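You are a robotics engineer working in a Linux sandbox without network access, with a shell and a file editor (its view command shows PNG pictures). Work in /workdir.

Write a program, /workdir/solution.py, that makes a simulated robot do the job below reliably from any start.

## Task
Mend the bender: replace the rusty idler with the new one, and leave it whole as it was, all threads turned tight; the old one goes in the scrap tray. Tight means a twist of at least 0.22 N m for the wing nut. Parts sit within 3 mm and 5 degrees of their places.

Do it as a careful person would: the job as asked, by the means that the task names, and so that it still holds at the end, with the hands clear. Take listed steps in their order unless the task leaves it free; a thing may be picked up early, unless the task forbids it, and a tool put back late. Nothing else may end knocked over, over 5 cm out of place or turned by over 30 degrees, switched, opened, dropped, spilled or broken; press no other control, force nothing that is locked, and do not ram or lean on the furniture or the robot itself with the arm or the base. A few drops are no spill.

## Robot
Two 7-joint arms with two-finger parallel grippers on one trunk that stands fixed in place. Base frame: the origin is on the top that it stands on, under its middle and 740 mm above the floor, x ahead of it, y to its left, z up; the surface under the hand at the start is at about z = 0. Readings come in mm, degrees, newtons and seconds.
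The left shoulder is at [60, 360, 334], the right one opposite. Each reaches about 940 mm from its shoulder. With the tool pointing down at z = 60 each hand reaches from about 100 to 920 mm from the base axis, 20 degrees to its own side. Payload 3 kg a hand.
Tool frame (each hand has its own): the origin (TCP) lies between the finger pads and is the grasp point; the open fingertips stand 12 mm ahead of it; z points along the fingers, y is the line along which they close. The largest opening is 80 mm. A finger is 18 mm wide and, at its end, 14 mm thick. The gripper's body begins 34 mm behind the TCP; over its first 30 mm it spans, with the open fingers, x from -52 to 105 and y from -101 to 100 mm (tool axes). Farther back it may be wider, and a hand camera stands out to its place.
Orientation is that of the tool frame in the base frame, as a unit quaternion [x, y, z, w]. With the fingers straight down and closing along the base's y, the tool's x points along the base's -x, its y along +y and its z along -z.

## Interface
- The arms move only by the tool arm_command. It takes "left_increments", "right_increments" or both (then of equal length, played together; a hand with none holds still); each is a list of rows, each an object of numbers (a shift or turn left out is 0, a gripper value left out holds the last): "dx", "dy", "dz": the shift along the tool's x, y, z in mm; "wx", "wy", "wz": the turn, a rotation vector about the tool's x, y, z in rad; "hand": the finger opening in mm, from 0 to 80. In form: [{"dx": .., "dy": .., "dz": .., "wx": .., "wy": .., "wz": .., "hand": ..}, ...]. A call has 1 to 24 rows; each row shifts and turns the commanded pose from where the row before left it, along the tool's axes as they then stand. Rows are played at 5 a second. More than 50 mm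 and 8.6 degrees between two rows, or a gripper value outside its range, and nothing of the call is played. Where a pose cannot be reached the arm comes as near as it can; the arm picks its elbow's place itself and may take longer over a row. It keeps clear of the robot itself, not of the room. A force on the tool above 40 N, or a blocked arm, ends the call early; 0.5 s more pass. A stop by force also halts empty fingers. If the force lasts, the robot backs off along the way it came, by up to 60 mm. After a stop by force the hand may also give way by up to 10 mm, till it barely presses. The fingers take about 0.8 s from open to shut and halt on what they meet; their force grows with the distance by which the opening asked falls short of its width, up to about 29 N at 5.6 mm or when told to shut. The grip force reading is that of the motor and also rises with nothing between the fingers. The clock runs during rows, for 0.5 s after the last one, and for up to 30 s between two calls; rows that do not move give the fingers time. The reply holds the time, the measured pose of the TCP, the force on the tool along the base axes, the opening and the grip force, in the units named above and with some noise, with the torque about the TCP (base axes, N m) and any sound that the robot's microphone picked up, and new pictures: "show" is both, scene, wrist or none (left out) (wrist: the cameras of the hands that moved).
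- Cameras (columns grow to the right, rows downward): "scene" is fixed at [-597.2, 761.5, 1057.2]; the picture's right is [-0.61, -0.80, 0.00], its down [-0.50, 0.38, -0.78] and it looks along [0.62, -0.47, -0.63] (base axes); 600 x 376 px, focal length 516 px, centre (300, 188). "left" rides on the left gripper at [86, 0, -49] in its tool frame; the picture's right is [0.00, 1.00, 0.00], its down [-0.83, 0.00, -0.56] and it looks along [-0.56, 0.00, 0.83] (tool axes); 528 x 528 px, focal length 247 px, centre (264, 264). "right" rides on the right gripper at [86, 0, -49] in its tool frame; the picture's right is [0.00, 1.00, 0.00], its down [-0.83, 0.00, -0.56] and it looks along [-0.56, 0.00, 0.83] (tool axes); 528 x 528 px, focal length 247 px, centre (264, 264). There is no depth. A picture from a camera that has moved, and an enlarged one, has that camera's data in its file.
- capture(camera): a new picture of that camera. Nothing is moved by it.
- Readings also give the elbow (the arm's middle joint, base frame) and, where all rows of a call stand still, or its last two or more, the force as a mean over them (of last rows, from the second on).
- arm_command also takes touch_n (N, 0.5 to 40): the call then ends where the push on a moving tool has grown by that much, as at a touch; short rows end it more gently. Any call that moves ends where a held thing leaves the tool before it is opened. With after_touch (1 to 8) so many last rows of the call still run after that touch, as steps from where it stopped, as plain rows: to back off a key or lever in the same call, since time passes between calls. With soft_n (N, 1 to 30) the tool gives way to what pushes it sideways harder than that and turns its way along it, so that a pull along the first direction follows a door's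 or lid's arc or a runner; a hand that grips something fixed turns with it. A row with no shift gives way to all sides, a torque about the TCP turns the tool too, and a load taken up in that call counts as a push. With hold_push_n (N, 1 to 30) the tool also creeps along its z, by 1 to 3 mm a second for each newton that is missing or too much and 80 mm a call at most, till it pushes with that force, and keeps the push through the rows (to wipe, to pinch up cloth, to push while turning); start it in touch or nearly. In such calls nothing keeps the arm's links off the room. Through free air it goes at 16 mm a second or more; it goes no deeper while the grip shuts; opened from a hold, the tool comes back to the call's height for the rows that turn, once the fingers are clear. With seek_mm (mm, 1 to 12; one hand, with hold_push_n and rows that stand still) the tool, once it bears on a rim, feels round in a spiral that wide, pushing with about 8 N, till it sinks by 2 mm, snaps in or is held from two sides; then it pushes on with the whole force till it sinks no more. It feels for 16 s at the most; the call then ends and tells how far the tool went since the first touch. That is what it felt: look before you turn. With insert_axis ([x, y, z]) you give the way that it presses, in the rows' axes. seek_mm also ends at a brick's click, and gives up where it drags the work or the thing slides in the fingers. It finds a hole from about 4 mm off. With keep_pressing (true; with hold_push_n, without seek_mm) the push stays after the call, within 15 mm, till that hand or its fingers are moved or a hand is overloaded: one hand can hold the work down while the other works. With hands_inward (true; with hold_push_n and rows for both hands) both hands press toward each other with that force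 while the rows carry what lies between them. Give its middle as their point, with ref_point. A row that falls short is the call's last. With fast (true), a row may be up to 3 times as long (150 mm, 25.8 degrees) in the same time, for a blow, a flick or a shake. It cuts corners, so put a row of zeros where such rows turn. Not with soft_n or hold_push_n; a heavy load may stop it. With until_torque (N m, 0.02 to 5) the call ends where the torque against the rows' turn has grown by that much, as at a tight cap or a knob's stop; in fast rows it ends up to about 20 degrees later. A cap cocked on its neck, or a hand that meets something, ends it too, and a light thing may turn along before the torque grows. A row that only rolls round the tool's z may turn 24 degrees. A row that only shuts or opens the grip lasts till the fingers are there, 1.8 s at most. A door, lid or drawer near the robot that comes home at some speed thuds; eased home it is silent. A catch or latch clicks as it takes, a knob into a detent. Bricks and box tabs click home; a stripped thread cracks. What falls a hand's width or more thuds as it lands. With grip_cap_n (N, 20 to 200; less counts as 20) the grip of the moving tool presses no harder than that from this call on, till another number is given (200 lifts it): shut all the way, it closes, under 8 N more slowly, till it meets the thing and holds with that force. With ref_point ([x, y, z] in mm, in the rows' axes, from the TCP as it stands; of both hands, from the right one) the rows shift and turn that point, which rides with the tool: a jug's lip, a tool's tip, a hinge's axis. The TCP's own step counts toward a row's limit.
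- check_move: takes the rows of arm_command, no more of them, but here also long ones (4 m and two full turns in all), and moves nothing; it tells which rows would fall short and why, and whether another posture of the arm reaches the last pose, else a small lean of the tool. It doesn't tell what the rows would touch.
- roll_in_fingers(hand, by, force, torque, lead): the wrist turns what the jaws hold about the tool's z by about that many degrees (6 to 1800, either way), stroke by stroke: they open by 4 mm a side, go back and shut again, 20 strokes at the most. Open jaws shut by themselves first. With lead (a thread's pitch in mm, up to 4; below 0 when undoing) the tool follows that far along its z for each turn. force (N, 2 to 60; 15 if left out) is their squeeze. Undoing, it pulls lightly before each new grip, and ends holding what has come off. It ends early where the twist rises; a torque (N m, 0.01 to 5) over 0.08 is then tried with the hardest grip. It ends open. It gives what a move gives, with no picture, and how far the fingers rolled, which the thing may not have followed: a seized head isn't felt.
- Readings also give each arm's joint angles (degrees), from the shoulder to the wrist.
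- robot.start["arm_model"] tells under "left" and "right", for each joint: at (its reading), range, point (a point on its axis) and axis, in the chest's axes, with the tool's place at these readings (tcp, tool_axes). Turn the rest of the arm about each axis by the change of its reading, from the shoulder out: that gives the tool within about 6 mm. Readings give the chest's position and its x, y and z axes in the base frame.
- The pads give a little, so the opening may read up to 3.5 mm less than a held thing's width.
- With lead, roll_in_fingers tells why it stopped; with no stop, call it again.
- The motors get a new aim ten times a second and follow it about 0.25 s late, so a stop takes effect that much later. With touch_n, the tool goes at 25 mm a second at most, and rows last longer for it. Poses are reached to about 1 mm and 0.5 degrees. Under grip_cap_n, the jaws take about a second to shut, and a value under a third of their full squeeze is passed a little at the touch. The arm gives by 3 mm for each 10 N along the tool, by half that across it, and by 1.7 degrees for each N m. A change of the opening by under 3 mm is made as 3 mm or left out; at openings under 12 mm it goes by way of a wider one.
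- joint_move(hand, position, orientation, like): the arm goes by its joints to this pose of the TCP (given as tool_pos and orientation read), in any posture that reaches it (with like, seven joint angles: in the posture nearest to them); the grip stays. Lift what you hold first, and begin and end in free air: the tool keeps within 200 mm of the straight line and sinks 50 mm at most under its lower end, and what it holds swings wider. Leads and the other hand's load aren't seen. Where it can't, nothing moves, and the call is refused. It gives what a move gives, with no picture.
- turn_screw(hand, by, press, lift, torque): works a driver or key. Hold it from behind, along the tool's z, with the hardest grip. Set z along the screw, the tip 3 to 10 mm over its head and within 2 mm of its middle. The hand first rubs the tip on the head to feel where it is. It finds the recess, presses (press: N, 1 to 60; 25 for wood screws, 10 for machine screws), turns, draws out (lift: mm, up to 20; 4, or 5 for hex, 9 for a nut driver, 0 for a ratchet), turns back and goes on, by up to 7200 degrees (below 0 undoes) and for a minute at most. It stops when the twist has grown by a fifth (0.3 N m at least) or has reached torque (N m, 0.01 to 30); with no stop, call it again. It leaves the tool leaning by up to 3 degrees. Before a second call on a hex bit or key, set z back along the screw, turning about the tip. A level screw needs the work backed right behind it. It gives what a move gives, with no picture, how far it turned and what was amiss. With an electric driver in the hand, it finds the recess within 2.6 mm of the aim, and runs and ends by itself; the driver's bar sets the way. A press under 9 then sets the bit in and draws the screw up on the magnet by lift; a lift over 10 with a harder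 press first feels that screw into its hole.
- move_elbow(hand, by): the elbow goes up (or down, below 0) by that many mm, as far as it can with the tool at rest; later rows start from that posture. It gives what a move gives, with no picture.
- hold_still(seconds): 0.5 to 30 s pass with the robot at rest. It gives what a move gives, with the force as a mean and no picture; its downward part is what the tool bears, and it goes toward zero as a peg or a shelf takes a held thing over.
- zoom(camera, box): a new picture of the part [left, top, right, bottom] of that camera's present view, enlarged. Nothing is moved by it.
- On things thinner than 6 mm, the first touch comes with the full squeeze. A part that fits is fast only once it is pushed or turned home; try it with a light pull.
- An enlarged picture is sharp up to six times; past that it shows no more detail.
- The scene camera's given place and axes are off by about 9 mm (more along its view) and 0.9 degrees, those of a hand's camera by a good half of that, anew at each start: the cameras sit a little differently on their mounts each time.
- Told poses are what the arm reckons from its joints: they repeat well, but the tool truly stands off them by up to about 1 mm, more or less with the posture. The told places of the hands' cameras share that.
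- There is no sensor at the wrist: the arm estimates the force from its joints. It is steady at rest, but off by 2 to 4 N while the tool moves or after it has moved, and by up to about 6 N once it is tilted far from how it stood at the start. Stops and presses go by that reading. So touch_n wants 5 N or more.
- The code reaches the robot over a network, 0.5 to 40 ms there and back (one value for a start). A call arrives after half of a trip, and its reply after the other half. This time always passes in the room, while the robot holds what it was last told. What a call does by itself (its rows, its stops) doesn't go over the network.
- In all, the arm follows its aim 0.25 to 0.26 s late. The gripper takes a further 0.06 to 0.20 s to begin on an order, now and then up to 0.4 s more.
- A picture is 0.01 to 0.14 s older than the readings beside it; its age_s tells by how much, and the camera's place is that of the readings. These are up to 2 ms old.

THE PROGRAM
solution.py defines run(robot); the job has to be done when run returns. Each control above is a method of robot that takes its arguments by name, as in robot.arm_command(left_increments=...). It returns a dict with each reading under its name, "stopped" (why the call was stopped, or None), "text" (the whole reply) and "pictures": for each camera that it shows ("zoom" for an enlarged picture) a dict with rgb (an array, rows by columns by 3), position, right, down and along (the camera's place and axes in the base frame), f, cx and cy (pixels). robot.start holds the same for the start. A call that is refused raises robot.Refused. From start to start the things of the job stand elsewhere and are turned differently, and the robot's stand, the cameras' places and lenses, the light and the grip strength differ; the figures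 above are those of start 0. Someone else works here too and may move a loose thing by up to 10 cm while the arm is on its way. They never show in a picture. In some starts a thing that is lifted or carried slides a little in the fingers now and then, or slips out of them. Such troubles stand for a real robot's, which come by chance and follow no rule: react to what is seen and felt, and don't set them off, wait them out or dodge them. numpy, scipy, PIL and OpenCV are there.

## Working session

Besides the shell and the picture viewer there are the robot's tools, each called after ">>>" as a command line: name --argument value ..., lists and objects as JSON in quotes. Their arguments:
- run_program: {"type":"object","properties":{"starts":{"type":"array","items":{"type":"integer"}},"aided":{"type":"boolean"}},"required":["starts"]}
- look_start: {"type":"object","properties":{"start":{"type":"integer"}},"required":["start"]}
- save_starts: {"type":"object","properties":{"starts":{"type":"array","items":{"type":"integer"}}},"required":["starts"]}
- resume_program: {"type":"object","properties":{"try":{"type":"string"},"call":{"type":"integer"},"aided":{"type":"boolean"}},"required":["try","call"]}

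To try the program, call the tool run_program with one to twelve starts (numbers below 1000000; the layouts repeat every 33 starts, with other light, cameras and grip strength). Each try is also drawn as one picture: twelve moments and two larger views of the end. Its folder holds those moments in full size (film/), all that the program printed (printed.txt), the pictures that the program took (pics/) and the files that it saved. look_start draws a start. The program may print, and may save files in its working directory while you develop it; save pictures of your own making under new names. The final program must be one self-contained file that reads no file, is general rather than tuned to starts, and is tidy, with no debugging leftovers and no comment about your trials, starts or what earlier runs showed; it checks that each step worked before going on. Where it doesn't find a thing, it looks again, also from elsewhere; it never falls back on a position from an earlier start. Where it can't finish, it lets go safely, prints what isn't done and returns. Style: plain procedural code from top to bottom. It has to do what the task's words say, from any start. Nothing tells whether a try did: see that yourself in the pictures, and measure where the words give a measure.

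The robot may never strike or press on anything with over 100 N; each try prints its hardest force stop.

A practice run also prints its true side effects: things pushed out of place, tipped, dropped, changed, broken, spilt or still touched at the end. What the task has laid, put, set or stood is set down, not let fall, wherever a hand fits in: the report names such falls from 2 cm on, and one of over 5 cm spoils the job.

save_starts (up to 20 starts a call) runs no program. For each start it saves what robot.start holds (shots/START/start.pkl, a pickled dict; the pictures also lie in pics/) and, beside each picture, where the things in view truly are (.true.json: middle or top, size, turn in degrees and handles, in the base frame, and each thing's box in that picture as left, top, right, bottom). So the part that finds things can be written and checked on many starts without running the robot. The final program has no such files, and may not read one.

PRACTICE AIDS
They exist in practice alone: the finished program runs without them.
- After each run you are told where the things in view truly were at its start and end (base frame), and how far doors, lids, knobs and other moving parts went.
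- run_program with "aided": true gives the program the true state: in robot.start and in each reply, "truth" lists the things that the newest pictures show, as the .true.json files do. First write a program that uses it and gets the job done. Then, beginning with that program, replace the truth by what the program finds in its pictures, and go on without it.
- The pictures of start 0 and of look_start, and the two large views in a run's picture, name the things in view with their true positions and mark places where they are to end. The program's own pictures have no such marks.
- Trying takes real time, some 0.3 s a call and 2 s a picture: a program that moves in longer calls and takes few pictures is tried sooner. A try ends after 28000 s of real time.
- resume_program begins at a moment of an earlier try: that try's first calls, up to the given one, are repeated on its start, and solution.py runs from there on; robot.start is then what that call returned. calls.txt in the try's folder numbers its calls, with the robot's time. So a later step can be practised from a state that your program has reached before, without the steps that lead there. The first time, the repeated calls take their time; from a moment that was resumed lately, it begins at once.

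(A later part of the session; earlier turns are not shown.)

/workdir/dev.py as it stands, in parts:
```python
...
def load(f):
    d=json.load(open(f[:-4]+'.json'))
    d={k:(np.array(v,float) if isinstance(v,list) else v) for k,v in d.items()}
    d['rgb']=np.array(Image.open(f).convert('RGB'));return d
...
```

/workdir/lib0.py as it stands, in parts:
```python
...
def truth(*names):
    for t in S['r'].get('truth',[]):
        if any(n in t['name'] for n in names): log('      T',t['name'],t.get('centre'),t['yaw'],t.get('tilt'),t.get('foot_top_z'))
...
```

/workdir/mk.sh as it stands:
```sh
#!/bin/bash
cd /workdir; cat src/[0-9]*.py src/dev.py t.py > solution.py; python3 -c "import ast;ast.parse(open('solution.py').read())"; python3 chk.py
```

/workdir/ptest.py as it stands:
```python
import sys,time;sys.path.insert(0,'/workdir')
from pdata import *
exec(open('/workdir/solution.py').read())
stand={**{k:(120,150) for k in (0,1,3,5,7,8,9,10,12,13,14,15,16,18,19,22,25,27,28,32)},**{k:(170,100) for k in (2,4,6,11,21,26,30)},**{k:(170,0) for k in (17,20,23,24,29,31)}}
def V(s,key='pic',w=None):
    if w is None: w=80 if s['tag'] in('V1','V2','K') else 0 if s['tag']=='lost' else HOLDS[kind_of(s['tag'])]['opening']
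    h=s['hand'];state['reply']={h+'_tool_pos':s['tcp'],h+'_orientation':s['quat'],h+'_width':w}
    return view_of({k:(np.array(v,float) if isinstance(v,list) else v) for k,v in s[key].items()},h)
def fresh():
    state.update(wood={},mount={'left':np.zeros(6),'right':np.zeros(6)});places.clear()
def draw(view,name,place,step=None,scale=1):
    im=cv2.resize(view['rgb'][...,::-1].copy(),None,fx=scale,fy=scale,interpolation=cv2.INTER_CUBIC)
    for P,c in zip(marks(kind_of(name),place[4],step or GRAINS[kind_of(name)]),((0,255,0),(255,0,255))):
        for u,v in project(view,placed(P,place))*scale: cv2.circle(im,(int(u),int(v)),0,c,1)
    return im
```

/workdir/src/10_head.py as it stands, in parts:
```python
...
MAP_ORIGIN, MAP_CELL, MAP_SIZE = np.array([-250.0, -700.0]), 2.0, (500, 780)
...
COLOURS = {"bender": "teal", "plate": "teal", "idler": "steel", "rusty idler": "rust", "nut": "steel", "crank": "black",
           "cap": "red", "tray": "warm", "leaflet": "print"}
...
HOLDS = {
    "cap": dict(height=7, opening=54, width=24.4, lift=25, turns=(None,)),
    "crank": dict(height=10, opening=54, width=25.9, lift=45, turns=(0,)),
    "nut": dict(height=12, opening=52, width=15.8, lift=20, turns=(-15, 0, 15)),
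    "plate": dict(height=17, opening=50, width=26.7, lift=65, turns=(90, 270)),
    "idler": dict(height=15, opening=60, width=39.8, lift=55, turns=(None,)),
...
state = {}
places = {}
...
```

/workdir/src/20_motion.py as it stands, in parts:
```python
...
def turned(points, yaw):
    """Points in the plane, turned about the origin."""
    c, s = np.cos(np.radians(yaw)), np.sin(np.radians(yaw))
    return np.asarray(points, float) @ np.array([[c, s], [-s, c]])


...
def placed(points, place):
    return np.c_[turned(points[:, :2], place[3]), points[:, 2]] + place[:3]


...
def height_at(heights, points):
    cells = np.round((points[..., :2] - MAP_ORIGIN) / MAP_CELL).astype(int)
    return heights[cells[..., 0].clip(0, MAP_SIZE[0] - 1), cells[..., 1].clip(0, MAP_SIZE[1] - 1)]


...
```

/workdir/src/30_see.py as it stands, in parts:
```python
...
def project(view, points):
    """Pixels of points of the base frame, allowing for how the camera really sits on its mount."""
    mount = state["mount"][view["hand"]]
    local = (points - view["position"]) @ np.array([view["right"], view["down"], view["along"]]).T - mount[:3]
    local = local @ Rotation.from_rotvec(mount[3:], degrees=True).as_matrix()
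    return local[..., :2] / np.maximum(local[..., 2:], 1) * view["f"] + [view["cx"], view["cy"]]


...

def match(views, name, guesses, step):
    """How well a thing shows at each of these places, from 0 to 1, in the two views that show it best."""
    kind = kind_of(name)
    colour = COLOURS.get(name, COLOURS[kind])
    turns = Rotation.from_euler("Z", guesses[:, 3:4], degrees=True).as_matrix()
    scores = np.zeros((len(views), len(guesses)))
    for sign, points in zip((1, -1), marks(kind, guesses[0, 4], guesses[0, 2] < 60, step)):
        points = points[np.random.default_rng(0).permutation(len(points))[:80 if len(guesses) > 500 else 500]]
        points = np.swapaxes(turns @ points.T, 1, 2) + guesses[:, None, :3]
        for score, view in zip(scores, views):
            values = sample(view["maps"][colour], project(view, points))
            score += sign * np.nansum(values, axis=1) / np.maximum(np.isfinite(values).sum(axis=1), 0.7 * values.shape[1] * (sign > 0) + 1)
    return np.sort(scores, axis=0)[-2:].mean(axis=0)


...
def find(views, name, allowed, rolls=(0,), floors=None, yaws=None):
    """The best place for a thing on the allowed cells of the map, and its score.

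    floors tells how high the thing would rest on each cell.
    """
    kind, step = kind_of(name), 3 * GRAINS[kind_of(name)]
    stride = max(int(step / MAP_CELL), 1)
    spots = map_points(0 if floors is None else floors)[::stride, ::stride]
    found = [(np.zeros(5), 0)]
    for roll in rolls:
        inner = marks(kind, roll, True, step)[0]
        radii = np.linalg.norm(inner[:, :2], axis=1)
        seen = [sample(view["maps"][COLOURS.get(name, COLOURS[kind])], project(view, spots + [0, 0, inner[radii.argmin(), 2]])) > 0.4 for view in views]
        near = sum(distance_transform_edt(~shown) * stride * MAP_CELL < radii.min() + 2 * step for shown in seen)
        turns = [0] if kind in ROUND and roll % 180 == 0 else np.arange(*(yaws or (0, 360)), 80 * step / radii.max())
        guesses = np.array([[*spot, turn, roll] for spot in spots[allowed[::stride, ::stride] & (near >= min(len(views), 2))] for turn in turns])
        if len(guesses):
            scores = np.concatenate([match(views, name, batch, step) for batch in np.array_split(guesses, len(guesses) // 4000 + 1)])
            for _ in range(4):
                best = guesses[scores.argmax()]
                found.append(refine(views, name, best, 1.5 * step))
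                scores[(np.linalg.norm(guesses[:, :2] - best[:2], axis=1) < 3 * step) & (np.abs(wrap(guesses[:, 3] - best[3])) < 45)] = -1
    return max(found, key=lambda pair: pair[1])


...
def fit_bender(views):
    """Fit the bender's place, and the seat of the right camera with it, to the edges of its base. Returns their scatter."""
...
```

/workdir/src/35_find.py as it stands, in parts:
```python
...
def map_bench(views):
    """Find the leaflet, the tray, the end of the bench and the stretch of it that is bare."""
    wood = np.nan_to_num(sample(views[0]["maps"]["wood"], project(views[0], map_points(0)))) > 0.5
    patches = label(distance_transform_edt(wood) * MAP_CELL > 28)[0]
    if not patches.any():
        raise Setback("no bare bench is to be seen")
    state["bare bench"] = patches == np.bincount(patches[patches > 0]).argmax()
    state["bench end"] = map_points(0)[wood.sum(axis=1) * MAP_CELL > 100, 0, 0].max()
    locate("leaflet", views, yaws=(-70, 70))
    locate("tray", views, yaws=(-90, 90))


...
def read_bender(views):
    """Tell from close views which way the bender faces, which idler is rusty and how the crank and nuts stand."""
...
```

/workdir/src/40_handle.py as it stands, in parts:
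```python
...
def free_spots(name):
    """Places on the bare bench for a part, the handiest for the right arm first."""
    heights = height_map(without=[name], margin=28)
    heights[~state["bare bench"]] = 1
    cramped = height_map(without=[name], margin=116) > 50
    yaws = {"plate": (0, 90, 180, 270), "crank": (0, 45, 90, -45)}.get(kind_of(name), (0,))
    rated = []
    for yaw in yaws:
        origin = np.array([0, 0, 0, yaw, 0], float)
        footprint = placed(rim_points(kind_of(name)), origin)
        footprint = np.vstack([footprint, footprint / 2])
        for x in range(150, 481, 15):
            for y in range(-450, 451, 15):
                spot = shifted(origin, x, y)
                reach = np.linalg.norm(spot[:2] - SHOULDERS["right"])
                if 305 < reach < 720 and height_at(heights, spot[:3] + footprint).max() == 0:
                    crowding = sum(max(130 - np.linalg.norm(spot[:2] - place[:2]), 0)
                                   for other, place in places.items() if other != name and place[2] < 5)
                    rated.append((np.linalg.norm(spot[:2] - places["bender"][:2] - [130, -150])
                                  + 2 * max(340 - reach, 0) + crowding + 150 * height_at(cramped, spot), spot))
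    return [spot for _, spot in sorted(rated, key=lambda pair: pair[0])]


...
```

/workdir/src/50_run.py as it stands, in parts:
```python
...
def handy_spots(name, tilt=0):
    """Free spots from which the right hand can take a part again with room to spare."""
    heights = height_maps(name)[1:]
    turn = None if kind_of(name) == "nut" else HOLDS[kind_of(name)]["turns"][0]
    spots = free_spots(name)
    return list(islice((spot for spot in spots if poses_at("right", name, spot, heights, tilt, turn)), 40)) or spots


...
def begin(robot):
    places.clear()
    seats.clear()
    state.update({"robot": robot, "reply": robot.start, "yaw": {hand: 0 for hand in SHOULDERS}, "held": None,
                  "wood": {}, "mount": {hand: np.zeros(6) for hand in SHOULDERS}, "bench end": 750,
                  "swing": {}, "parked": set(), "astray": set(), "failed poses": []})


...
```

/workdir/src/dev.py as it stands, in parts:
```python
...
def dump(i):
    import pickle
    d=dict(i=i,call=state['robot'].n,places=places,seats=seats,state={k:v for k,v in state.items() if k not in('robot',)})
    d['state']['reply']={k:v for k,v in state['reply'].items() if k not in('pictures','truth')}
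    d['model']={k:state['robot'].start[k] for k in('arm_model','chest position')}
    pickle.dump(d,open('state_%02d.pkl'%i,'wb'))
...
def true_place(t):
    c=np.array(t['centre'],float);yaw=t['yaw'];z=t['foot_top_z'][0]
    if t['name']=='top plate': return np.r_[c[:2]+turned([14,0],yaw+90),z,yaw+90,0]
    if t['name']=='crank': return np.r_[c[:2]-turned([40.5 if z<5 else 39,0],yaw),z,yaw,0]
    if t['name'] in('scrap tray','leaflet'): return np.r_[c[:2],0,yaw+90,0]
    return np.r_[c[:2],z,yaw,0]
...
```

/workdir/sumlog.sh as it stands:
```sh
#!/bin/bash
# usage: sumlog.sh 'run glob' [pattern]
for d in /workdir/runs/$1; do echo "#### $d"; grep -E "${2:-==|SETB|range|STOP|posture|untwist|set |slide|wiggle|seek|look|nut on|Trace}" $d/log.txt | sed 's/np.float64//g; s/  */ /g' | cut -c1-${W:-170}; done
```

>>> run_program --starts '[37,38,39,40,42,43,49,51,53,57,59,64]' --aided true

```text
start 37: the program ran to its end; ended at 70 s after 45 calls; force stops 0; side effects: none; picture: runs/040_start37/film.png
truly, at the start (base frame, mm): idler middle [156.0, 142.0, 31.0], turned -90.0 degrees; idler middle [324.0, 62.0, 15.0], turned 89.0 degrees; top plate middle [172.0, 100.0, 57.0], turned -90.0 degrees; crank middle [225.0, 100.0, 100.0], turned 0.0 degrees; wing nut middle [170.0, 192.0, 65.0], turned -90.0 degrees; wing nut middle [170.0, 8.0, 65.0], turned -90.0 degrees; shaft cap middle [187.0, 100.0, 102.0], turned -90.0 degrees; rusty idler middle [156.0, 58.0, 31.0], turned -90.0 degrees; leaflet middle [462.0, 357.0, 133.0], turned -88.0 degrees; rolled hoop middle [490.0, -200.0, 10.0], turned -90.0 degrees; rolled hoop middle [510.0, -360.0, 10.0], turned -90.0 degrees
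truly, at the end (base frame, mm): idler middle [156.0, 142.0, 31.0], turned -90.0 degrees; idler middle [324.0, 62.0, 15.0], turned 89.0 degrees; top plate middle [172.0, 100.0, 57.0], turned -90.0 degrees; crank middle [226.0, 100.0, 100.0], turned 0.0 degrees; wing nut middle [170.0, 192.0, 65.0], turned -90.0 degrees; wing nut middle [170.0, 8.0, 65.0], turned -90.0 degrees; shaft cap middle [420.0, -16.0, 10.0], turned -169.0 degrees; rusty idler middle [156.0, 58.0, 31.0], turned -90.0 degrees; rolled hoop middle [490.0, -200.0, 10.0], turned -90.0 degrees; rolled hoop middle [510.0, -360.0, 10.0], turned -90.0 degrees; leaflet middle [462.0, 357.0, 133.0], turned -88.0 degrees

start 38: the program ran to its end; ended at 68 s after 47 calls; force stops 0; side effects: none; picture: runs/040_start38/film.png
truly, at the start (base frame, mm): idler middle [106.0, 192.0, 31.0], turned -90.0 degrees; top plate middle [122.0, 150.0, 57.0], turned -90.0 degrees; crank middle [175.0, 150.0, 100.0], turned 0.0 degrees; wing nut middle [120.0, 58.0, 65.0], turned -90.0 degrees; shaft cap middle [137.0, 150.0, 102.0], turned -90.0 degrees; rusty idler middle [106.0, 108.0, 31.0], turned -90.0 degrees; scrap tray top [160.0, -170.0, 4.0], turned -90.0 degrees; leaflet middle [409.0, 412.0, 133.0], turned -93.0 degrees; rolled hoop middle [460.0, -310.0, 10.0], turned -90.0 degrees; rolled hoop middle [440.0, -150.0, 10.0], turned -90.0 degrees
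truly, at the end (base frame, mm): idler middle [106.0, 192.0, 31.0], turned -90.0 degrees; top plate middle [122.0, 150.0, 57.0], turned -90.0 degrees; crank middle [175.0, 150.0, 101.0], turned 0.0 degrees; wing nut middle [120.0, 58.0, 65.0], turned -90.0 degrees; shaft cap middle [359.0, -75.0, 10.0], turned 178.0 degrees; rusty idler middle [106.0, 108.0, 31.0], turned -90.0 degrees; scrap tray top [160.0, -170.0, 4.0], turned -90.0 degrees; rolled hoop middle [440.0, -150.0, 10.0], turned -90.0 degrees; scrap tray middle [160.0, -170.0, 15.0], turned -90.0 degrees; rolled hoop middle [460.0, -310.0, 10.0], turned -90.0 degrees; leaflet middle [409.0, 412.0, 133.0], turned -93.0 degrees

start 39: the program ran to its end; ended at 69 s after 44 calls; force stops 0; side effects: none; picture: runs/040_start39/film.png
truly, at the start (base frame, mm): idler middle [156.0, 142.0, 31.0], turned -90.0 degrees; idler middle [283.0, 94.0, 15.0], turned 53.0 degrees; top plate middle [172.0, 100.0, 57.0], turned -90.0 degrees; crank middle [225.0, 100.0, 100.0], turned 0.0 degrees; wing nut middle [170.0, 192.0, 65.0], turned -90.0 degrees; wing nut middle [170.0, 8.0, 65.0], turned -90.0 degrees; shaft cap middle [187.0, 100.0, 102.0], turned -90.0 degrees; rusty idler middle [156.0, 58.0, 31.0], turned -90.0 degrees; rolled hoop middle [490.0, -200.0, 10.0], turned -90.0 degrees; leaflet middle [473.0, 189.0, 133.0], turned -95.0 degrees; rolled hoop middle [510.0, -360.0, 10.0], turned -90.0 degrees
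truly, at the end (base frame, mm): idler middle [156.0, 142.0, 31.0], turned -90.0 degrees; idler middle [283.0, 94.0, 15.0], turned 53.0 degrees; drive roller middle [186.0, 100.0, 59.0], turned -90.0 degrees; top plate middle [172.0, 100.0, 57.0], turned -90.0 degrees; crank middle [226.0, 99.0, 100.0], turned 0.0 degrees; wing nut middle [170.0, 192.0, 65.0], turned -90.0 degrees; wing nut middle [170.0, 8.0, 65.0], turned -90.0 degrees; shaft cap middle [255.0, -60.0, 10.0], turned -78.0 degrees; rusty idler middle [156.0, 58.0, 31.0], turned -90.0 degrees; scrap tray middle [210.0, -220.0, 15.0], turned -90.0 degrees; rolled hoop middle [490.0, -200.0, 10.0], turned -90.0 degrees; leaflet middle [473.0, 189.0, 133.0], turned -95.0 degrees

start 40: the program ran to its end; ended at 71 s after 47 calls; force stops 0; side effects: none; picture: runs/040_start40/film.png
truly, at the start (base frame, mm): idler middle [106.0, 192.0, 31.0], turned -90.0 degrees; idler middle [235.0, 101.0, 15.0], turned 97.0 degrees; top plate middle [122.0, 150.0, 57.0], turned -90.0 degrees; crank middle [175.0, 150.0, 100.0], turned 0.0 degrees; wing nut middle [120.0, 242.0, 65.0], turned -90.0 degrees; wing nut middle [120.0, 58.0, 65.0], turned -90.0 degrees; shaft cap middle [137.0, 150.0, 102.0], turned -90.0 degrees; rusty idler middle [106.0, 108.0, 31.0], turned -90.0 degrees; scrap tray top [160.0, -170.0, 4.0], turned -90.0 degrees; rolled hoop middle [460.0, -310.0, 10.0], turned -90.0 degrees; leaflet middle [401.0, 337.0, 133.0], turned -95.0 degrees; rolled hoop middle [440.0, -150.0, 10.0], turned -90.0 degrees
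truly, at the end (base frame, mm): idler middle [106.0, 192.0, 31.0], turned -90.0 degrees; idler middle [235.0, 101.0, 15.0], turned 97.0 degrees; drive roller middle [136.0, 150.0, 59.0], turned -90.0 degrees; top plate middle [122.0, 150.0, 57.0], turned -90.0 degrees; crank middle [176.0, 149.0, 100.0], turned 0.0 degrees; wing nut middle [120.0, 242.0, 65.0], turned -90.0 degrees; wing nut middle [120.0, 58.0, 65.0], turned -90.0 degrees; shaft cap middle [405.0, -47.0, 10.0], turned -129.0 degrees; rusty idler middle [106.0, 108.0, 31.0], turned -90.0 degrees; scrap tray top [160.0, -170.0, 4.0], turned -90.0 degrees; rolled hoop middle [440.0, -150.0, 10.0], turned -90.0 degrees; rolled hoop middle [460.0, -310.0, 10.0], turned -90.0 degrees; scrap tray middle [160.0, -170.0, 15.0], turned -90.0 degrees; leaflet middle [401.0, 337.0, 133.0], turned -95.0 degrees

start 42: the program ran to its end; ended at 65 s after 73 calls; force stops 0; side effects: none; picture: runs/040_start42/film.png
truly, at the start (base frame, mm): idler middle [188.0, 414.0, 15.0], turned 78.0 degrees; top plate middle [122.0, 150.0, 57.0], turned -90.0 degrees; crank middle [175.0, 150.0, 100.0], turned 0.0 degrees; wing nut middle [120.0, 58.0, 65.0], turned -90.0 degrees; shaft cap middle [137.0, 150.0, 102.0], turned -90.0 degrees; scrap tray top [160.0, -170.0, 4.0], turned -90.0 degrees; rolled hoop middle [460.0, -310.0, 10.0], turned -90.0 degrees; rolled hoop middle [440.0, -150.0, 10.0], turned -90.0 degrees; leaflet middle [403.0, 225.0, 133.0], turned -77.0 degrees; scrap tray middle [160.0, -170.0, 15.0], turned -90.0 degrees
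truly, at the end (base frame, mm): idler middle [106.0, 192.0, 31.0], turned -90.0 degrees; idler middle [188.0, 414.0, 15.0], turned 78.0 degrees; drive roller middle [136.0, 150.0, 59.0], turned -90.0 degrees; top plate middle [122.0, 150.0, 57.0], turned -90.0 degrees; crank middle [176.0, 149.0, 100.0], turned 0.0 degrees; wing nut middle [120.0, 242.0, 65.0], turned -90.0 degrees; wing nut middle [120.0, 58.0, 65.0], turned -90.0 degrees; shaft cap middle [241.0, 74.0, 10.0], turned -80.0 degrees; rusty idler middle [106.0, 108.0, 31.0], turned -90.0 degrees; scrap tray top [160.0, -170.0, 4.0], turned -90.0 degrees; leaflet middle [403.0, 225.0, 133.0], turned -77.0 degrees; scrap tray middle [160.0, -170.0, 15.0], turned -90.0 degrees

start 43: the program ran to its end; ended at 68 s after 48 calls; force stops 0; side effects: none; picture: runs/040_start43/film.png
truly, at the start (base frame, mm): idler middle [106.0, 192.0, 31.0], turned -90.0 degrees; top plate middle [122.0, 150.0, 57.0], turned -90.0 degrees; crank middle [175.0, 150.0, 100.0], turned 0.0 degrees; wing nut middle [120.0, 242.0, 65.0], turned -90.0 degrees; wing nut middle [120.0, 58.0, 65.0], turned -90.0 degrees; shaft cap middle [137.0, 150.0, 102.0], turned -90.0 degrees; rusty idler middle [106.0, 108.0, 31.0], turned -90.0 degrees; scrap tray top [160.0, -170.0, 4.0], turned -90.0 degrees; rolled hoop middle [460.0, -310.0, 10.0], turned -90.0 degrees; leaflet middle [379.0, 405.0, 133.0], turned -77.0 degrees; rolled hoop middle [440.0, -150.0, 10.0], turned -90.0 degrees; scrap tray middle [160.0, -170.0, 15.0], turned -90.0 degrees
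truly, at the end (base frame, mm): idler middle [106.0, 192.0, 31.0], turned -90.0 degrees; idler middle [262.0, 65.0, 15.0], turned 33.0 degrees; drive roller middle [136.0, 150.0, 59.0], turned -90.0 degrees; top plate middle [122.0, 150.0, 57.0], turned -90.0 degrees; crank middle [176.0, 150.0, 100.0], turned 0.0 degrees; wing nut middle [120.0, 242.0, 65.0], turned -90.0 degrees; wing nut middle [120.0, 58.0, 65.0], turned -90.0 degrees; shaft cap middle [286.0, -106.0, 10.0], turned -123.0 degrees; rusty idler middle [106.0, 108.0, 31.0], turned -90.0 degrees; scrap tray top [160.0, -170.0, 4.0], turned -90.0 degrees; scrap tray middle [160.0, -170.0, 15.0], turned -90.0 degrees; rolled hoop middle [440.0, -150.0, 10.0], turned -90.0 degrees

start 49: the program ran to its end; ended at 69 s after 47 calls; force stops 0; side effects: none; picture: runs/040_start49/film.png
truly, at the start (base frame, mm): idler middle [106.0, 192.0, 31.0], turned -90.0 degrees; top plate middle [122.0, 150.0, 57.0], turned -90.0 degrees; crank middle [175.0, 150.0, 100.0], turned 0.0 degrees; wing nut middle [120.0, 242.0, 65.0], turned -90.0 degrees; wing nut middle [120.0, 58.0, 65.0], turned -90.0 degrees; shaft cap middle [137.0, 150.0, 102.0], turned -90.0 degrees; rusty idler middle [106.0, 108.0, 31.0], turned -90.0 degrees; scrap tray top [160.0, -170.0, 4.0], turned -90.0 degrees; leaflet middle [385.0, 409.0, 133.0], turned -85.0 degrees; rolled hoop middle [460.0, -310.0, 10.0], turned -90.0 degrees; rolled hoop middle [440.0, -150.0, 10.0], turned -90.0 degrees
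truly, at the end (base frame, mm): idler middle [106.0, 192.0, 31.0], turned -90.0 degrees; top plate middle [122.0, 150.0, 57.0], turned -90.0 degrees; crank middle [176.0, 150.0, 100.0], turned 0.0 degrees; wing nut middle [120.0, 242.0, 65.0], turned -90.0 degrees; wing nut middle [120.0, 58.0, 65.0], turned -90.0 degrees; shaft cap middle [358.0, -77.0, 10.0], turned 178.0 degrees; rusty idler middle [106.0, 108.0, 31.0], turned -90.0 degrees; rolled hoop middle [440.0, -150.0, 10.0], turned -90.0 degrees; scrap tray middle [160.0, -170.0, 15.0], turned -90.0 degrees

start 51: the program ran to its end; ended at 70 s after 47 calls; force stops 0; side effects: none; picture: runs/040_start51/film.png
truly, at the start (base frame, mm): idler middle [250.0, 215.0, 15.0], turned 37.0 degrees; top plate middle [122.0, 150.0, 57.0], turned -90.0 degrees; crank middle [175.0, 150.0, 100.0], turned 0.0 degrees; wing nut middle [120.0, 58.0, 65.0], turned -90.0 degrees; shaft cap middle [137.0, 150.0, 102.0], turned -90.0 degrees; rusty idler middle [106.0, 108.0, 31.0], turned -90.0 degrees; scrap tray top [160.0, -170.0, 4.0], turned -90.0 degrees; leaflet middle [434.0, 380.0, 133.0], turned -99.0 degrees; rolled hoop middle [460.0, -310.0, 10.0], turned -90.0 degrees; rolled hoop middle [440.0, -150.0, 10.0], turned -90.0 degrees; scrap tray middle [160.0, -170.0, 15.0], turned -90.0 degrees
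truly, at the end (base frame, mm): idler middle [250.0, 215.0, 15.0], turned 37.0 degrees; top plate middle [122.0, 150.0, 57.0], turned -90.0 degrees; crank middle [176.0, 150.0, 100.0], turned 0.0 degrees; wing nut middle [120.0, 58.0, 65.0], turned -90.0 degrees; shaft cap middle [360.0, -76.0, 10.0], turned 178.0 degrees; rusty idler middle [106.0, 108.0, 31.0], turned -90.0 degrees; scrap tray top [160.0, -170.0, 4.0], turned -90.0 degrees; rolled hoop middle [440.0, -150.0, 10.0], turned -90.0 degrees; scrap tray middle [160.0, -170.0, 15.0], turned -90.0 degrees; rolled hoop middle [460.0, -310.0, 10.0], turned -90.0 degrees

start 53: the program ran to its end; ended at 71 s after 44 calls; force stops 0; side effects: none; picture: runs/040_start53/film.png
truly, at the start (base frame, mm): idler middle [156.0, 42.0, 31.0], turned -90.0 degrees; idler middle [76.0, 181.0, 15.0], turned -148.0 degrees; drive roller middle [186.0, 0.0, 59.0], turned -90.0 degrees; top plate middle [172.0, 0.0, 57.0], turned -90.0 degrees; crank middle [225.0, 0.0, 100.0], turned 0.0 degrees; wing nut middle [170.0, 92.0, 65.0], turned -90.0 degrees; wing nut middle [170.0, -92.0, 65.0], turned -90.0 degrees; shaft cap middle [187.0, 0.0, 102.0], turned -90.0 degrees; rusty idler middle [156.0, -42.0, 31.0], turned -90.0 degrees; rolled hoop middle [490.0, -300.0, 10.0], turned -90.0 degrees; rolled hoop middle [510.0, -460.0, 10.0], turned -90.0 degrees; leaflet middle [425.0, 280.0, 133.0], turned -111.0 degrees
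truly, at the end (base frame, mm): idler middle [156.0, 42.0, 31.0], turned -90.0 degrees; idler middle [76.0, 181.0, 15.0], turned -148.0 degrees; drive roller middle [186.0, 0.0, 59.0], turned -90.0 degrees; top plate middle [172.0, 0.0, 57.0], turned -90.0 degrees; crank middle [226.0, 0.0, 100.0], turned 0.0 degrees; wing nut middle [170.0, 92.0, 65.0], turned -90.0 degrees; wing nut middle [170.0, -92.0, 65.0], turned -90.0 degrees; shaft cap middle [420.0, -225.0, 10.0], turned -170.0 degrees; rusty idler middle [156.0, -42.0, 31.0], turned -90.0 degrees; rolled hoop middle [492.0, -302.0, 10.0], turned -90.0 degrees; scrap tray middle [210.0, -320.0, 15.0], turned -90.0 degrees; rolled hoop middle [510.0, -460.0, 10.0], turned -90.0 degrees

start 57: the program ran to its end; ended at 72 s after 45 calls; force stops 1, the hardest at 40 N; side effects: none; picture: runs/040_start57/film.png
truly, at the start (base frame, mm): idler middle [156.0, 42.0, 31.0], turned -90.0 degrees; idler middle [41.0, 141.0, 15.0], turned 170.0 degrees; top plate middle [172.0, 0.0, 57.0], turned -90.0 degrees; crank middle [225.0, 0.0, 100.0], turned 0.0 degrees; wing nut middle [170.0, 92.0, 65.0], turned -90.0 degrees; wing nut middle [170.0, -92.0, 65.0], turned -90.0 degrees; shaft cap middle [187.0, 0.0, 102.0], turned -90.0 degrees; rusty idler middle [156.0, -42.0, 31.0], turned -90.0 degrees; rolled hoop middle [490.0, -300.0, 10.0], turned -90.0 degrees; rolled hoop middle [510.0, -460.0, 10.0], turned -90.0 degrees; leaflet middle [423.0, 274.0, 133.0], turned -82.0 degrees
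truly, at the end (base frame, mm): idler middle [156.0, 42.0, 31.0], turned -90.0 degrees; idler middle [41.0, 141.0, 15.0], turned 170.0 degrees; top plate middle [172.0, 0.0, 57.0], turned -90.0 degrees; crank middle [226.0, 0.0, 100.0], turned 1.0 degrees; wing nut middle [170.0, 92.0, 65.0], turned -90.0 degrees; wing nut middle [170.0, -92.0, 65.0], turned -90.0 degrees; shaft cap middle [420.0, -226.0, 10.0], turned -169.0 degrees; rusty idler middle [156.0, -42.0, 31.0], turned -90.0 degrees; rolled hoop middle [493.0, -303.0, 10.0], turned -90.0 degrees; scrap tray middle [210.0, -320.0, 15.0], turned -90.0 degrees; rolled hoop middle [510.0, -460.0, 10.0], turned -90.0 degrees

start 59: the program ran to its end; ended at 69 s after 44 calls; force stops 0; side effects: none; picture: runs/040_start59/film.png
truly, at the start (base frame, mm): idler middle [156.0, 142.0, 31.0], turned -90.0 degrees; idler middle [250.0, 323.0, 15.0], turned -102.0 degrees; top plate middle [172.0, 100.0, 57.0], turned -90.0 degrees; crank middle [225.0, 100.0, 100.0], turned 0.0 degrees; wing nut middle [170.0, 192.0, 65.0], turned -90.0 degrees; wing nut middle [170.0, 8.0, 65.0], turned -90.0 degrees; shaft cap middle [187.0, 100.0, 102.0], turned -90.0 degrees; rusty idler middle [156.0, 58.0, 31.0], turned -90.0 degrees; leaflet middle [487.0, 302.0, 133.0], turned -93.0 degrees; rolled hoop middle [490.0, -200.0, 10.0], turned -90.0 degrees; rolled hoop middle [510.0, -360.0, 10.0], turned -90.0 degrees
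truly, at the end (base frame, mm): idler middle [156.0, 142.0, 31.0], turned -90.0 degrees; idler middle [250.0, 323.0, 15.0], turned -102.0 degrees; top plate middle [172.0, 100.0, 57.0], turned -90.0 degrees; crank middle [226.0, 99.0, 100.0], turned 0.0 degrees; wing nut middle [170.0, 192.0, 65.0], turned -90.0 degrees; wing nut middle [170.0, 8.0, 65.0], turned -90.0 degrees; shaft cap middle [405.0, -136.0, 10.0], turned -174.0 degrees; rusty idler middle [156.0, 58.0, 31.0], turned -90.0 degrees; rolled hoop middle [490.0, -200.0, 10.0], turned -90.0 degrees; scrap tray middle [210.0, -220.0, 15.0], turned -90.0 degrees; leaflet middle [487.0, 302.0, 133.0], turned -93.0 degrees

start 64: the program ran to its end; ended at 72 s after 44 calls; force stops 0; side effects: none; picture: runs/040_start64/film.png
truly, at the start (base frame, mm): idler middle [156.0, 42.0, 31.0], turned -90.0 degrees; idler middle [125.0, 211.0, 15.0], turned 105.0 degrees; top plate middle [172.0, 0.0, 57.0], turned -90.0 degrees; crank middle [225.0, 0.0, 100.0], turned 0.0 degrees; wing nut middle [170.0, 92.0, 65.0], turned -90.0 degrees; wing nut middle [170.0, -92.0, 65.0], turned -90.0 degrees; shaft cap middle [187.0, 0.0, 102.0], turned -90.0 degrees; rusty idler middle [156.0, -42.0, 31.0], turned -90.0 degrees; scrap tray top [210.0, -320.0, 4.0], turned -90.0 degrees; rolled hoop middle [490.0, -300.0, 10.0], turned -90.0 degrees; rolled hoop middle [510.0, -460.0, 10.0], turned -90.0 degrees; leaflet middle [414.0, 116.0, 133.0], turned -84.0 degrees; scrap tray middle [210.0, -320.0, 15.0], turned -90.0 degrees
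truly, at the end (base frame, mm): idler middle [156.0, 42.0, 31.0], turned -90.0 degrees; idler middle [125.0, 211.0, 15.0], turned 105.0 degrees; drive roller middle [186.0, 0.0, 59.0], turned -90.0 degrees; top plate middle [172.0, 0.0, 57.0], turned -90.0 degrees; crank middle [225.0, 0.0, 101.0], turned 0.0 degrees; wing nut middle [170.0, 92.0, 65.0], turned -90.0 degrees; wing nut middle [170.0, -92.0, 65.0], turned -90.0 degrees; shaft cap middle [301.0, -119.0, 10.0], turned -158.0 degrees; rusty idler middle [156.0, -42.0, 31.0], turned -90.0 degrees; scrap tray top [210.0, -320.0, 4.0], turned -90.0 degrees; scrap tray middle [210.0, -320.0, 15.0], turned -90.0 degrees; leaflet middle [414.0, 116.0, 133.0], turned -84.0 degrees; rolled hoop middle [490.0, -300.0, 10.0], turned -90.0 degrees
```

```bash
cd /workdir && tail -n 8 runs/040_start57/log.txt | cut -c1-200; W=120 ./sumlog.sh '040_start*' 'locate|fit|rust|search|SETB|Trace' | grep -v "locate leaflet" | awk '/####/{printf "\n%s ",$2;next} /locate/{printf "%s %s; ",$2,$NF;next} /^fit/{printf "fit %.2f n%s; ",$(NF-1),$NF;next} {printf "%s; ",$0}' | cut -c15-260; grep -c chk runs/040_start42/log.txt
```

```text
search new idler None [ 41.6 140.    0.    0.    0. ] 0.73
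posture 46 [464.2 713.9 402.3  49.8   0. ] F 0.1 -0.7 -0.7 Tz -0.3 w 80.0 [64, 14, -111, 112, 14, 74, -2]  
== surveyed 46.0 {'leaflet': array([425.2, 271.8,   0. ,   8.2,   0. ]), 'tray': array([ 212.4, -321.5,    0. ,    0.7,    0. ]), 'crank': array([186.2,   0.2,  67. ,  -0. ,   0. ]), 'new idler': arra
grip right [186.2   0.2  99.  115.7   0. ] (0, 0)
took cap 57 [186.4   0.4  98.8 115.4  -0.2] F 2.0 -0.9 0.4 Tz 0.05 w 24.6 [41, 1, 30, 160, -3, 19, -43]  
 lifted 60 [186.5   0.5 123.7 115.4  -0.3] F 3.1 1.4 -1.9 Tz 0.01 w 24.6 [42, -4, 30, 160, 6, 24, -49]  
set cap gap 0.0 70 [ 420.5 -225.6    7.    35.9   -0. ] F 0.7 1.1 2.8 Tz 0.08 w 24.6 [14, 21, 3, 155, -14, 4, -5]  
== done 0 take off the cap cpu 1.6 t 72.4

040_start37 tray 0.56; bender 0.46; fit 0.29 n3; rust [1.8 0. ]; tray 0.55; search new idler None [322.3 61.4 0. 0. 0. ] 0.76; 
040_start38 tray 0.49; bender 0.41; fit 0.24 n3; rust [1.7 0. ]; tray 0.50; search new idler None [234.2 163.5 0. 0. 0. ] 0.46; 
040_start39 tray 0.49; bender 0.41; fit 0.26 n3; rust [1.9 0. ]; tray 0.52; search new idler None [282.5 92.9 0. 0. 0. ] 0.59; 
040_start40 tray 0.56; bender 0.46; fit 0.18 n3; rust [2.3 0. ]; tray 0.52; search new idler None [233.6 101.2 0. 0. 0. ] 0.78; 
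040_start42 tray 0.47; bender 0.39; fit 0.23 n2; rust [1.1 0. ]; tray 0.50; search new idler None [187.5 412.6 0. 0. 0. ] 0.62; 
040_start43 tray 0.42; bender 0.39; fit 0.33 n3; rust [1.8 0. ]; tray 0.50; search new idler None [261. 64.9 0. 0. 0. ] 0.70; 
040_start49 tray 0.49; bender 0.43; fit 0.24 n3; rust [1.7 0. ]; tray 0.51; search new idler None [103.8 511.5 0. 0. 0. ] 0.41; 
040_start51 tray 0.49; bender 0.40; fit 0.36 n3; rust [1.7 0. ]; tray 0.49; search new idler None [248.7 214.6 0. 0. 0. ] 0.71; 
040_start53 tray 0.21; bender 0.44; fit 0.26 n3; rust [1.5 0. ]; tray 0.20; search new idler None [ 75.6 180.6 0. 0. 0. ] 0.71; 
040_start57 tray 0.22; bender 0.41; fit 0.27 n3; rust [1.6 0. ]; tray 0.23; search new idler None [ 41.6 140. 0. 0. 0. ] 0.73; 
040_start59 tray 0.57; bender 0.53; fit 0.34 n3; rust [1.1 0. ]; tray 0.49; search new idler None [249.3 322.3 0. 0. 0. ] 0.66; 
040_start64 tray 0.24; bender 0.48; fit 0.22 n3; rust [1.7 0. ]; tray 0.24; search new idler None [125.7 209.9 0. 0. 0. ] 0.79; 
32
```

```bash
cd /workdir && cat > ed.py <<'E'
import os;os.chdir('/workdir')
def sub(path,*pairs):
    s=open(path).read()
    for a,b in pairs:
        assert s.count(a)==1,(path,a,s.count(a))
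        s=s.replace(a,b)
    open(path,'w').write(s)
E
python3 - <<'E'
from ed import sub
sub('src/30_see.py',('in the two views that show it best."""','in the one or two views that show it best."""'),
('return np.sort(scores, axis=0)[-2:].mean(axis=0)','return np.sort(scores, axis=0)[-views_needed(kind):].mean(axis=0)'),
('min(len(views), 2)','min(len(views), views_needed(kind))'),
('def match(views','def views_needed(kind):\n    return 2 if kind in HOLDS else 1\n\n\ndef match(views'))
sub('src/35_find.py',('''    patches = label(distance_transform_edt(wood) * MAP_CELL > 28)[0]
''','''    room = distance_transform_edt(wood) * MAP_CELL
    patches = label(room > 18)[0]
'''),('state["bare bench"] = patches == np.bincount(patches[patches > 0]).argmax()','state["bare bench"] = room * (patches == np.bincount(patches[patches > 0]).argmax())'),
('the end of the bench and the stretch of it that is bare.','the end of the bench, and how far it is bare round each point.'))
sub('src/40_handle.py',('heights[~state["bare bench"]] = 1','heights[state["bare bench"] == 0] = 1'),
('if 305 < reach < 720 and height_at(heights, spot[:3] + footprint).max() == 0:','finger_room = height_at(state["bare bench"], spot) > 50\n                if 305 < reach < 720 and finger_room and height_at(heights, spot[:3] + footprint).max() == 0:'))
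E
./mk.sh; cat > pdata.py <<'E'
import json,glob,os,numpy as np,cv2
from scipy.spatial.transform import Rotation
def shots(run):
    """list of dict(tag,truth,tcp,quat,pic,zoom) for a run with truth.jsonl"""
    d='/workdir/runs/'+run
    fs=sorted((f for f in glob.glob(d+'/pics/*.png') if not os.path.basename(f).startswith('000')),key=lambda f:int(os.path.basename(f).split('_')[0]))
    rows=[json.loads(l) for l in open(d+'/truth.jsonl')];out=[]
    def ld(f):
        p=json.load(open(f[:-4]+'.json'));p['rgb']=cv2.imread(f)[...,::-1].copy();p['file']=f;return p
    for f in fs:
        if f.endswith('zoom.png'): out[-1]['zoom']=ld(f)
        elif not f.endswith('scene.png'):
            r=rows[len(out)];r['pic']=ld(f);r['hand']=f[:-4].split('_')[-1];out.append(r)
    return out
def runs(*pats): return [os.path.basename(d) for p in pats for d in sorted(glob.glob('/workdir/runs/'+p))]
RUNS=runs('03[589]_start*','040_start*')
E
sed -i "s/    if w is None: w=80/    if 'width' in s: w=s['width']\n    if w is None: w=80/; s/marks(kind_of(name),place\[4\],step/marks(kind_of(name),place[4],place[2]<60,step/" ptest.py
cat > /tmp/t9.py <<'E'
exec(open('/workdir/ptest.py').read())
def log(*a): pass
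import pickle
seen=set();ims=[];L={}
for run in RUNS:
    st=int(run.split('start')[1])%33
    if st in seen: continue
    seen.add(st)
    S=shots(run);begin(type('R',(),{'start':{}}));n=4 if st==9 else 5
    vs=[V(s) for s in S[:n]];C=stand[st]
    places['bender']=np.array([*C,0,0,0.]);fit_bender(vs);read_bender(vs[2:]);map_bench(vs[:2])
    T=[t for s in S[:n] for t in s['truth'] if 'centre' in t];places['new idler']=[true_place(t) for t in T if t['name']=='idler' and t['centre'][2]<20][0]
    L[st]=dict(places={k:v.copy() for k,v in places.items()},seats=dict(seats),end=state['bench end'],bare=state['bare bench'].astype(np.float16))
    out=[places['tray'][:2]-np.add(C,[40,-320]),'%.2f'%match(vs[:2],'tray',places['tray'][None],3)[0],places['leaflet'][:2]-[true_place(t) for t in T if t['name']=='leaflet'][0][:2]]
    places['room for the plate']=free_spots('plate')[0]
    for name in('cap','crank','near nut','far nut','plate','new idler'):
        places.pop('room for the '+name,None)
        sp=handy_spots(name,32 if name=='far nut' and C==(120,150) else 0)
        out.append('%s%d'%(sp[0][:2].astype(int),len(sp)) if sp else 'NONE')
        if sp: places[name]=sp[0]
    print(st,*out)
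pickle.dump(L,open('/workdir/layouts.pkl','wb'))
E
python3 /tmp/t9.py
```

```text
0 [-0.1  1.3] 0.58 [2.3 1.3] [240 -45]40 [390   0]40 [ 330 -165]40 [150 -30]40 [330   0]3 [225 315]40
1 [1.2 1.2] 0.55 [-0.9  1.4] [360  60]40 [375 -60]40 [ 315 -150]40 [150 -30]40 [255  60]24 [300 -90]40
15 [1.  1.8] 0.59 [0.6 2.1] [360 -75]40 [360  45]40 [ 330 -150]40 [450 -30]40 [255  60]17 [ 270 -105]40
16 [2.1 1.3] 0.56 [2.6 1.8] [360 -75]40 [390  30]40 [ 330 -150]40 [150 -30]40 [255  60]13 [330  45]40
17 [3.8 3. ] 0.47 [4.  4.4] [ 420 -210]40 [ 420 -135]40 [ 390 -345]40 [ 375 -300]40 [ 360 -150]1 [ 390 -450]40
2 [2.4 1.7] 0.61 [ 0.4 -3.7] [270 -90]24 [ 405 -405]26 [210 -75]4 [ 375 -450]2 [ 375 -240]4 NONE
23 [  2.6 -15.4] 0.40 [1.9 0.5] [ 405 -225]40 [435 -90]40 [330  15]40 [ 405 -375]40 [ 345 -135]5 [285 135]40
30 [2.4 0.9] 0.62 [0.9 2.2] [ 420 -105]40 [420  30]40 [ 360 -195]40 [255 -75]40 [360   0]40 [ 405 -270]40
11 [3.2 1.2] 0.58 [1.5 2.4] [ 420 -105]40 [ 360 -195]40 [450 -15]40 [255 -75]40 [360   0]17 [480 -75]40
12 [1.8 1.2] 0.58 [ 0.3 -4.6] [360  60]40 [360 -75]40 [ 330 -150]40 [450 150]40 [255  60]12 [ 285 -105]40
13 [0.5 1.2] 0.57 [ 1.9 -4.1] [240  15]37 [ 390 -405]19 [195 -30]17 [255 135]5 [ 300 -135]13 [255 270]3
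14 [0.9 1.6] 0.59 [1.7 2.2] [360 -60]40 [ 315 -165]29 [150 -30]40 [255 150]40 [300   0]5 [240 300]40
22 [0.1 1.2] 0.57 [-0.8 -6.1] [360  75]40 [360 -60]40 [ 330 -150]40 [150 -30]40 [255  60]12 [ 270 -105]40
25 [1.8 0.4] 0.55 [2.5 0.7] [360 -75]40 [360  45]40 [ 330 -150]40 [150 -30]40 [255  60]20 [ 285 -105]40
29 [2.4 1.8] 0.51 [ 2.1 -6.6] [ 405 -225]40 [285 -45]40 [ 405 -375]40 [300 180]40 [ 345 -195]4 [ 390 -450]40
3 [1.5 0.5] 0.57 [2.  0.9] [360 -75]40 [390   0]40 [ 330 -150]40 [150 -30]40 [255  60]13 [330  30]40
8 [0.6 0.6] 0.55 [3.2 0.9] [210 -15]37 [ 390 -405]20 [ 360 -255]9 [255  30]5 [ 300 -120]1 [375 -60]7
28 [1.2 2.4] 0.56 [2.4 2.3] [360 -75]40 [360  45]40 [ 330 -150]40 [150 -30]40 [255  60]19 [ 285 -105]40
4 [2.2 0. ] 0.60 [2.  1.9] [420 -30]40 [ 420 -105]40 [ 390 -255]40 [255 -75]40 [ 360 -105]13 [255 285]40
5 [2.1 0.9] 0.57 [0.6 0.8] [360 -75]40 [390  30]40 [ 330 -150]40 [150 -30]40 [300   0]7 [ 375 -240]40
6 [1.9 0.6] 0.59 [ 1.3 -7.5] [255 -75]40 [ 405 -300]40 [300 -15]40 [285 300]40 [ 345 -165]1 [ 405 -420]33
7 [1.6 1.9] 0.60 [2.4 2.1] [405 -45]40 [ 330 -195]14 [165 -30]34 [390  15]27 [315 -45]5 [ 390 -405]25
9 [0.9 0.8] 0.56 [  5. -16.] [240  75]31 [ 390 -405]11 [150 -30]17 [ 345 -210]11 NONE [255 -45]40
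10 [0.2 0.1] 0.54 [-0.1  3.2] [270 -90]40 [ 330 -165]40 [150 -30]40 [390  75]40 [420  15]9 [255   0]40
18 [1.2 0.5] 0.56 [0.7 1.8] [360 -60]40 [405   0]40 [ 315 -150]40 [150 -30]39 [285  45]10 [ 375 -240]38
20 [3.7 1.8] 0.44 [2.4 2.7] [ 420 -210]40 [ 450 -120]40 [ 375 -300]40 [ 405 -420]40 [ 345 -120]4 [ 390 -360]40
24 [2.4 1.8] 0.51 [1.2 3.5] [ 420 -210]40 [ 450 -105]40 [ 390 -345]40 [330   0]40 [ 345 -150]8 [ 390 -450]40
26 [0.6 0.3] 0.54 [2.1 2. ] [ 405 -120]40 [ 345 -195]40 [450 -75]40 [240 -75]40 [345 -30]14 [285 240]40
31 [3.7 2. ] 0.51 [ 3.2 -1.8] [ 285 -105]40 [ 390 -450]10 [195 240]39 [255 180]15 [ 375 -270]5 [240 315]8
```

```bash
cd /workdir && cat > /tmp/t10.py <<'E'
exec(open('/workdir/ptest.py').read())
import pickle
L=pickle.load(open('/workdir/layouts.pkl','rb'));ims=[]
for run,st,name,k in(('035_start23',23,'tray',0),('040_start53',20,'tray',0),('040_start42',9,'leaflet',1)):
    S=shots(run);begin(type('R',(),{'start':{}}));vs=[V(s) for s in S[:4]];C=stand[st]
    places['bender']=np.array([*C,0,0,0.]);fit_bender(vs)
    v=vs[k];im=draw(v,name,L[st]['places'][name]);m=np.nan_to_num(v['maps'][COLOURS[name]],nan=.3)
    ims.append(np.vstack([im,np.dstack([m*255]*3).astype(np.uint8)]))
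cv2.imwrite('/tmp/m.png',np.hstack(ims))
E
python3 /tmp/t10.py
```

```text
(no output)
```

View /tmp/m.png

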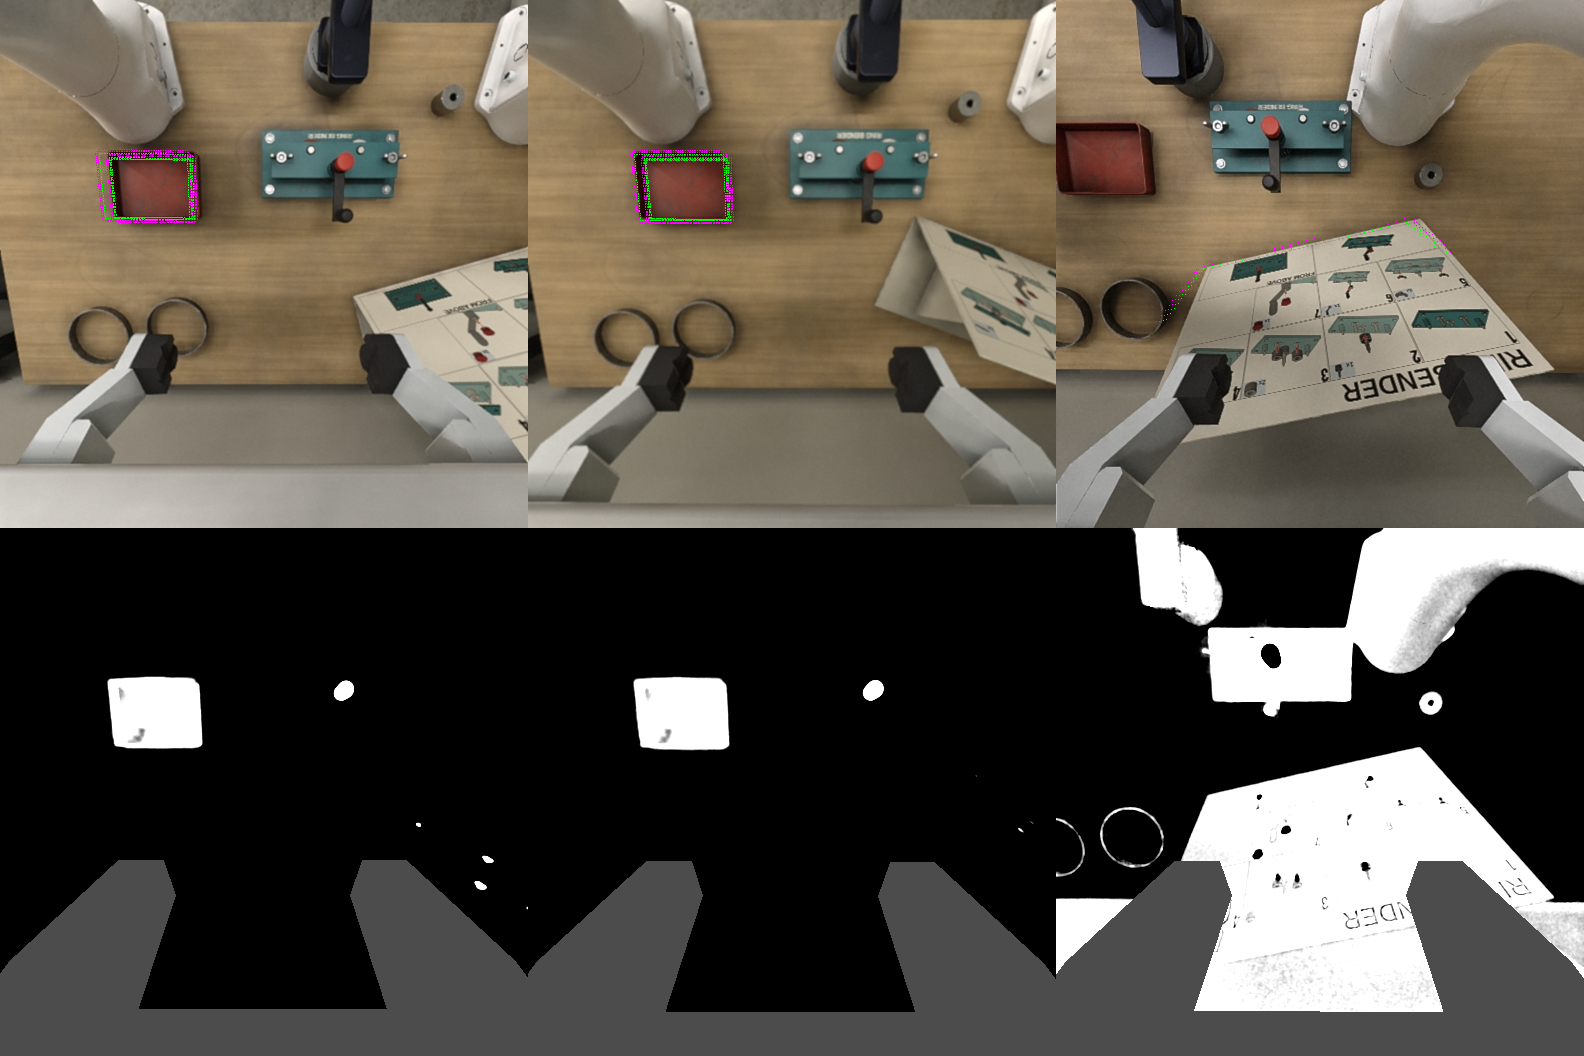

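```bash
cd /workdir && cat > /tmp/t11.py <<'E'
exec(open('/workdir/ptest.py').read())
S=shots('040_start42');begin(type('R',(),{'start':{}}));vs=[V(s) for s in S[:4]]
places['bender']=np.array([120,150,0,0,0.]);fit_bender(vs);print(state['mount']['right'])
t=[t for s in S for t in s['truth'] if t['name']=='leaflet'][0];print(t);tp=true_place(t)
v=vs[1]
def back(px,z):
    r=least_squares(lambda p:project(v,np.r_[p,z])-px,[300,200]).x
    return turned(r-tp[:2],-tp[3])
for px,zs in(((1207-1056,267),(0,)),((1420-1056,219),(0,)),((1553-1056,371),(200,240,265)),((1165-1056,443),(200,240,265))):
    print(px,[(z,back(np.array(px,float),z)) for z in zs])
im=cv2.resize(v['rgb'][...,::-1],None,fx=2,fy=2)
for P in [(-97,-210,0),(-97,210,0),(0,-210,265),(0,210,265),(97,-210,265),(97,210,265)]:
    u=project(v,placed(np.array([P],float),tp))[0]*2;cv2.circle(im,tuple(u.astype(int)),4,(0,0,255),-1)
cv2.imwrite('/tmp/m.png',np.hstack([im,cv2.resize(vs[0]['rgb'][...,::-1],None,fx=2,fy=2)]))
E
python3 /tmp/t11.py
```

```text
[-5.1  0.5  7.   0.7 -0.4 -0.3]
{'name': 'leaflet', 'centre': [403.0, 225.0, 133.0], 'size': [420.0, 193.0, 265.0], 'yaw': -77.0, 'tilt': 0, 'foot_top_z': [0.0, 265.0]}
(151, 267) [(0, array([ -96.5, -212.2]))]
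(364, 219) [(0, array([-95.5, 212.3]))]
(497, 371) [(200, array([108.6, 263. ])), (240, array([ 75.6, 229.5])), (265, array([ 55. , 208.6]))]
(109, 443) [(200, array([ 102.7, -232.7])), (240, array([  70.5, -195.5])), (265, array([  50.4, -172.3]))]
```

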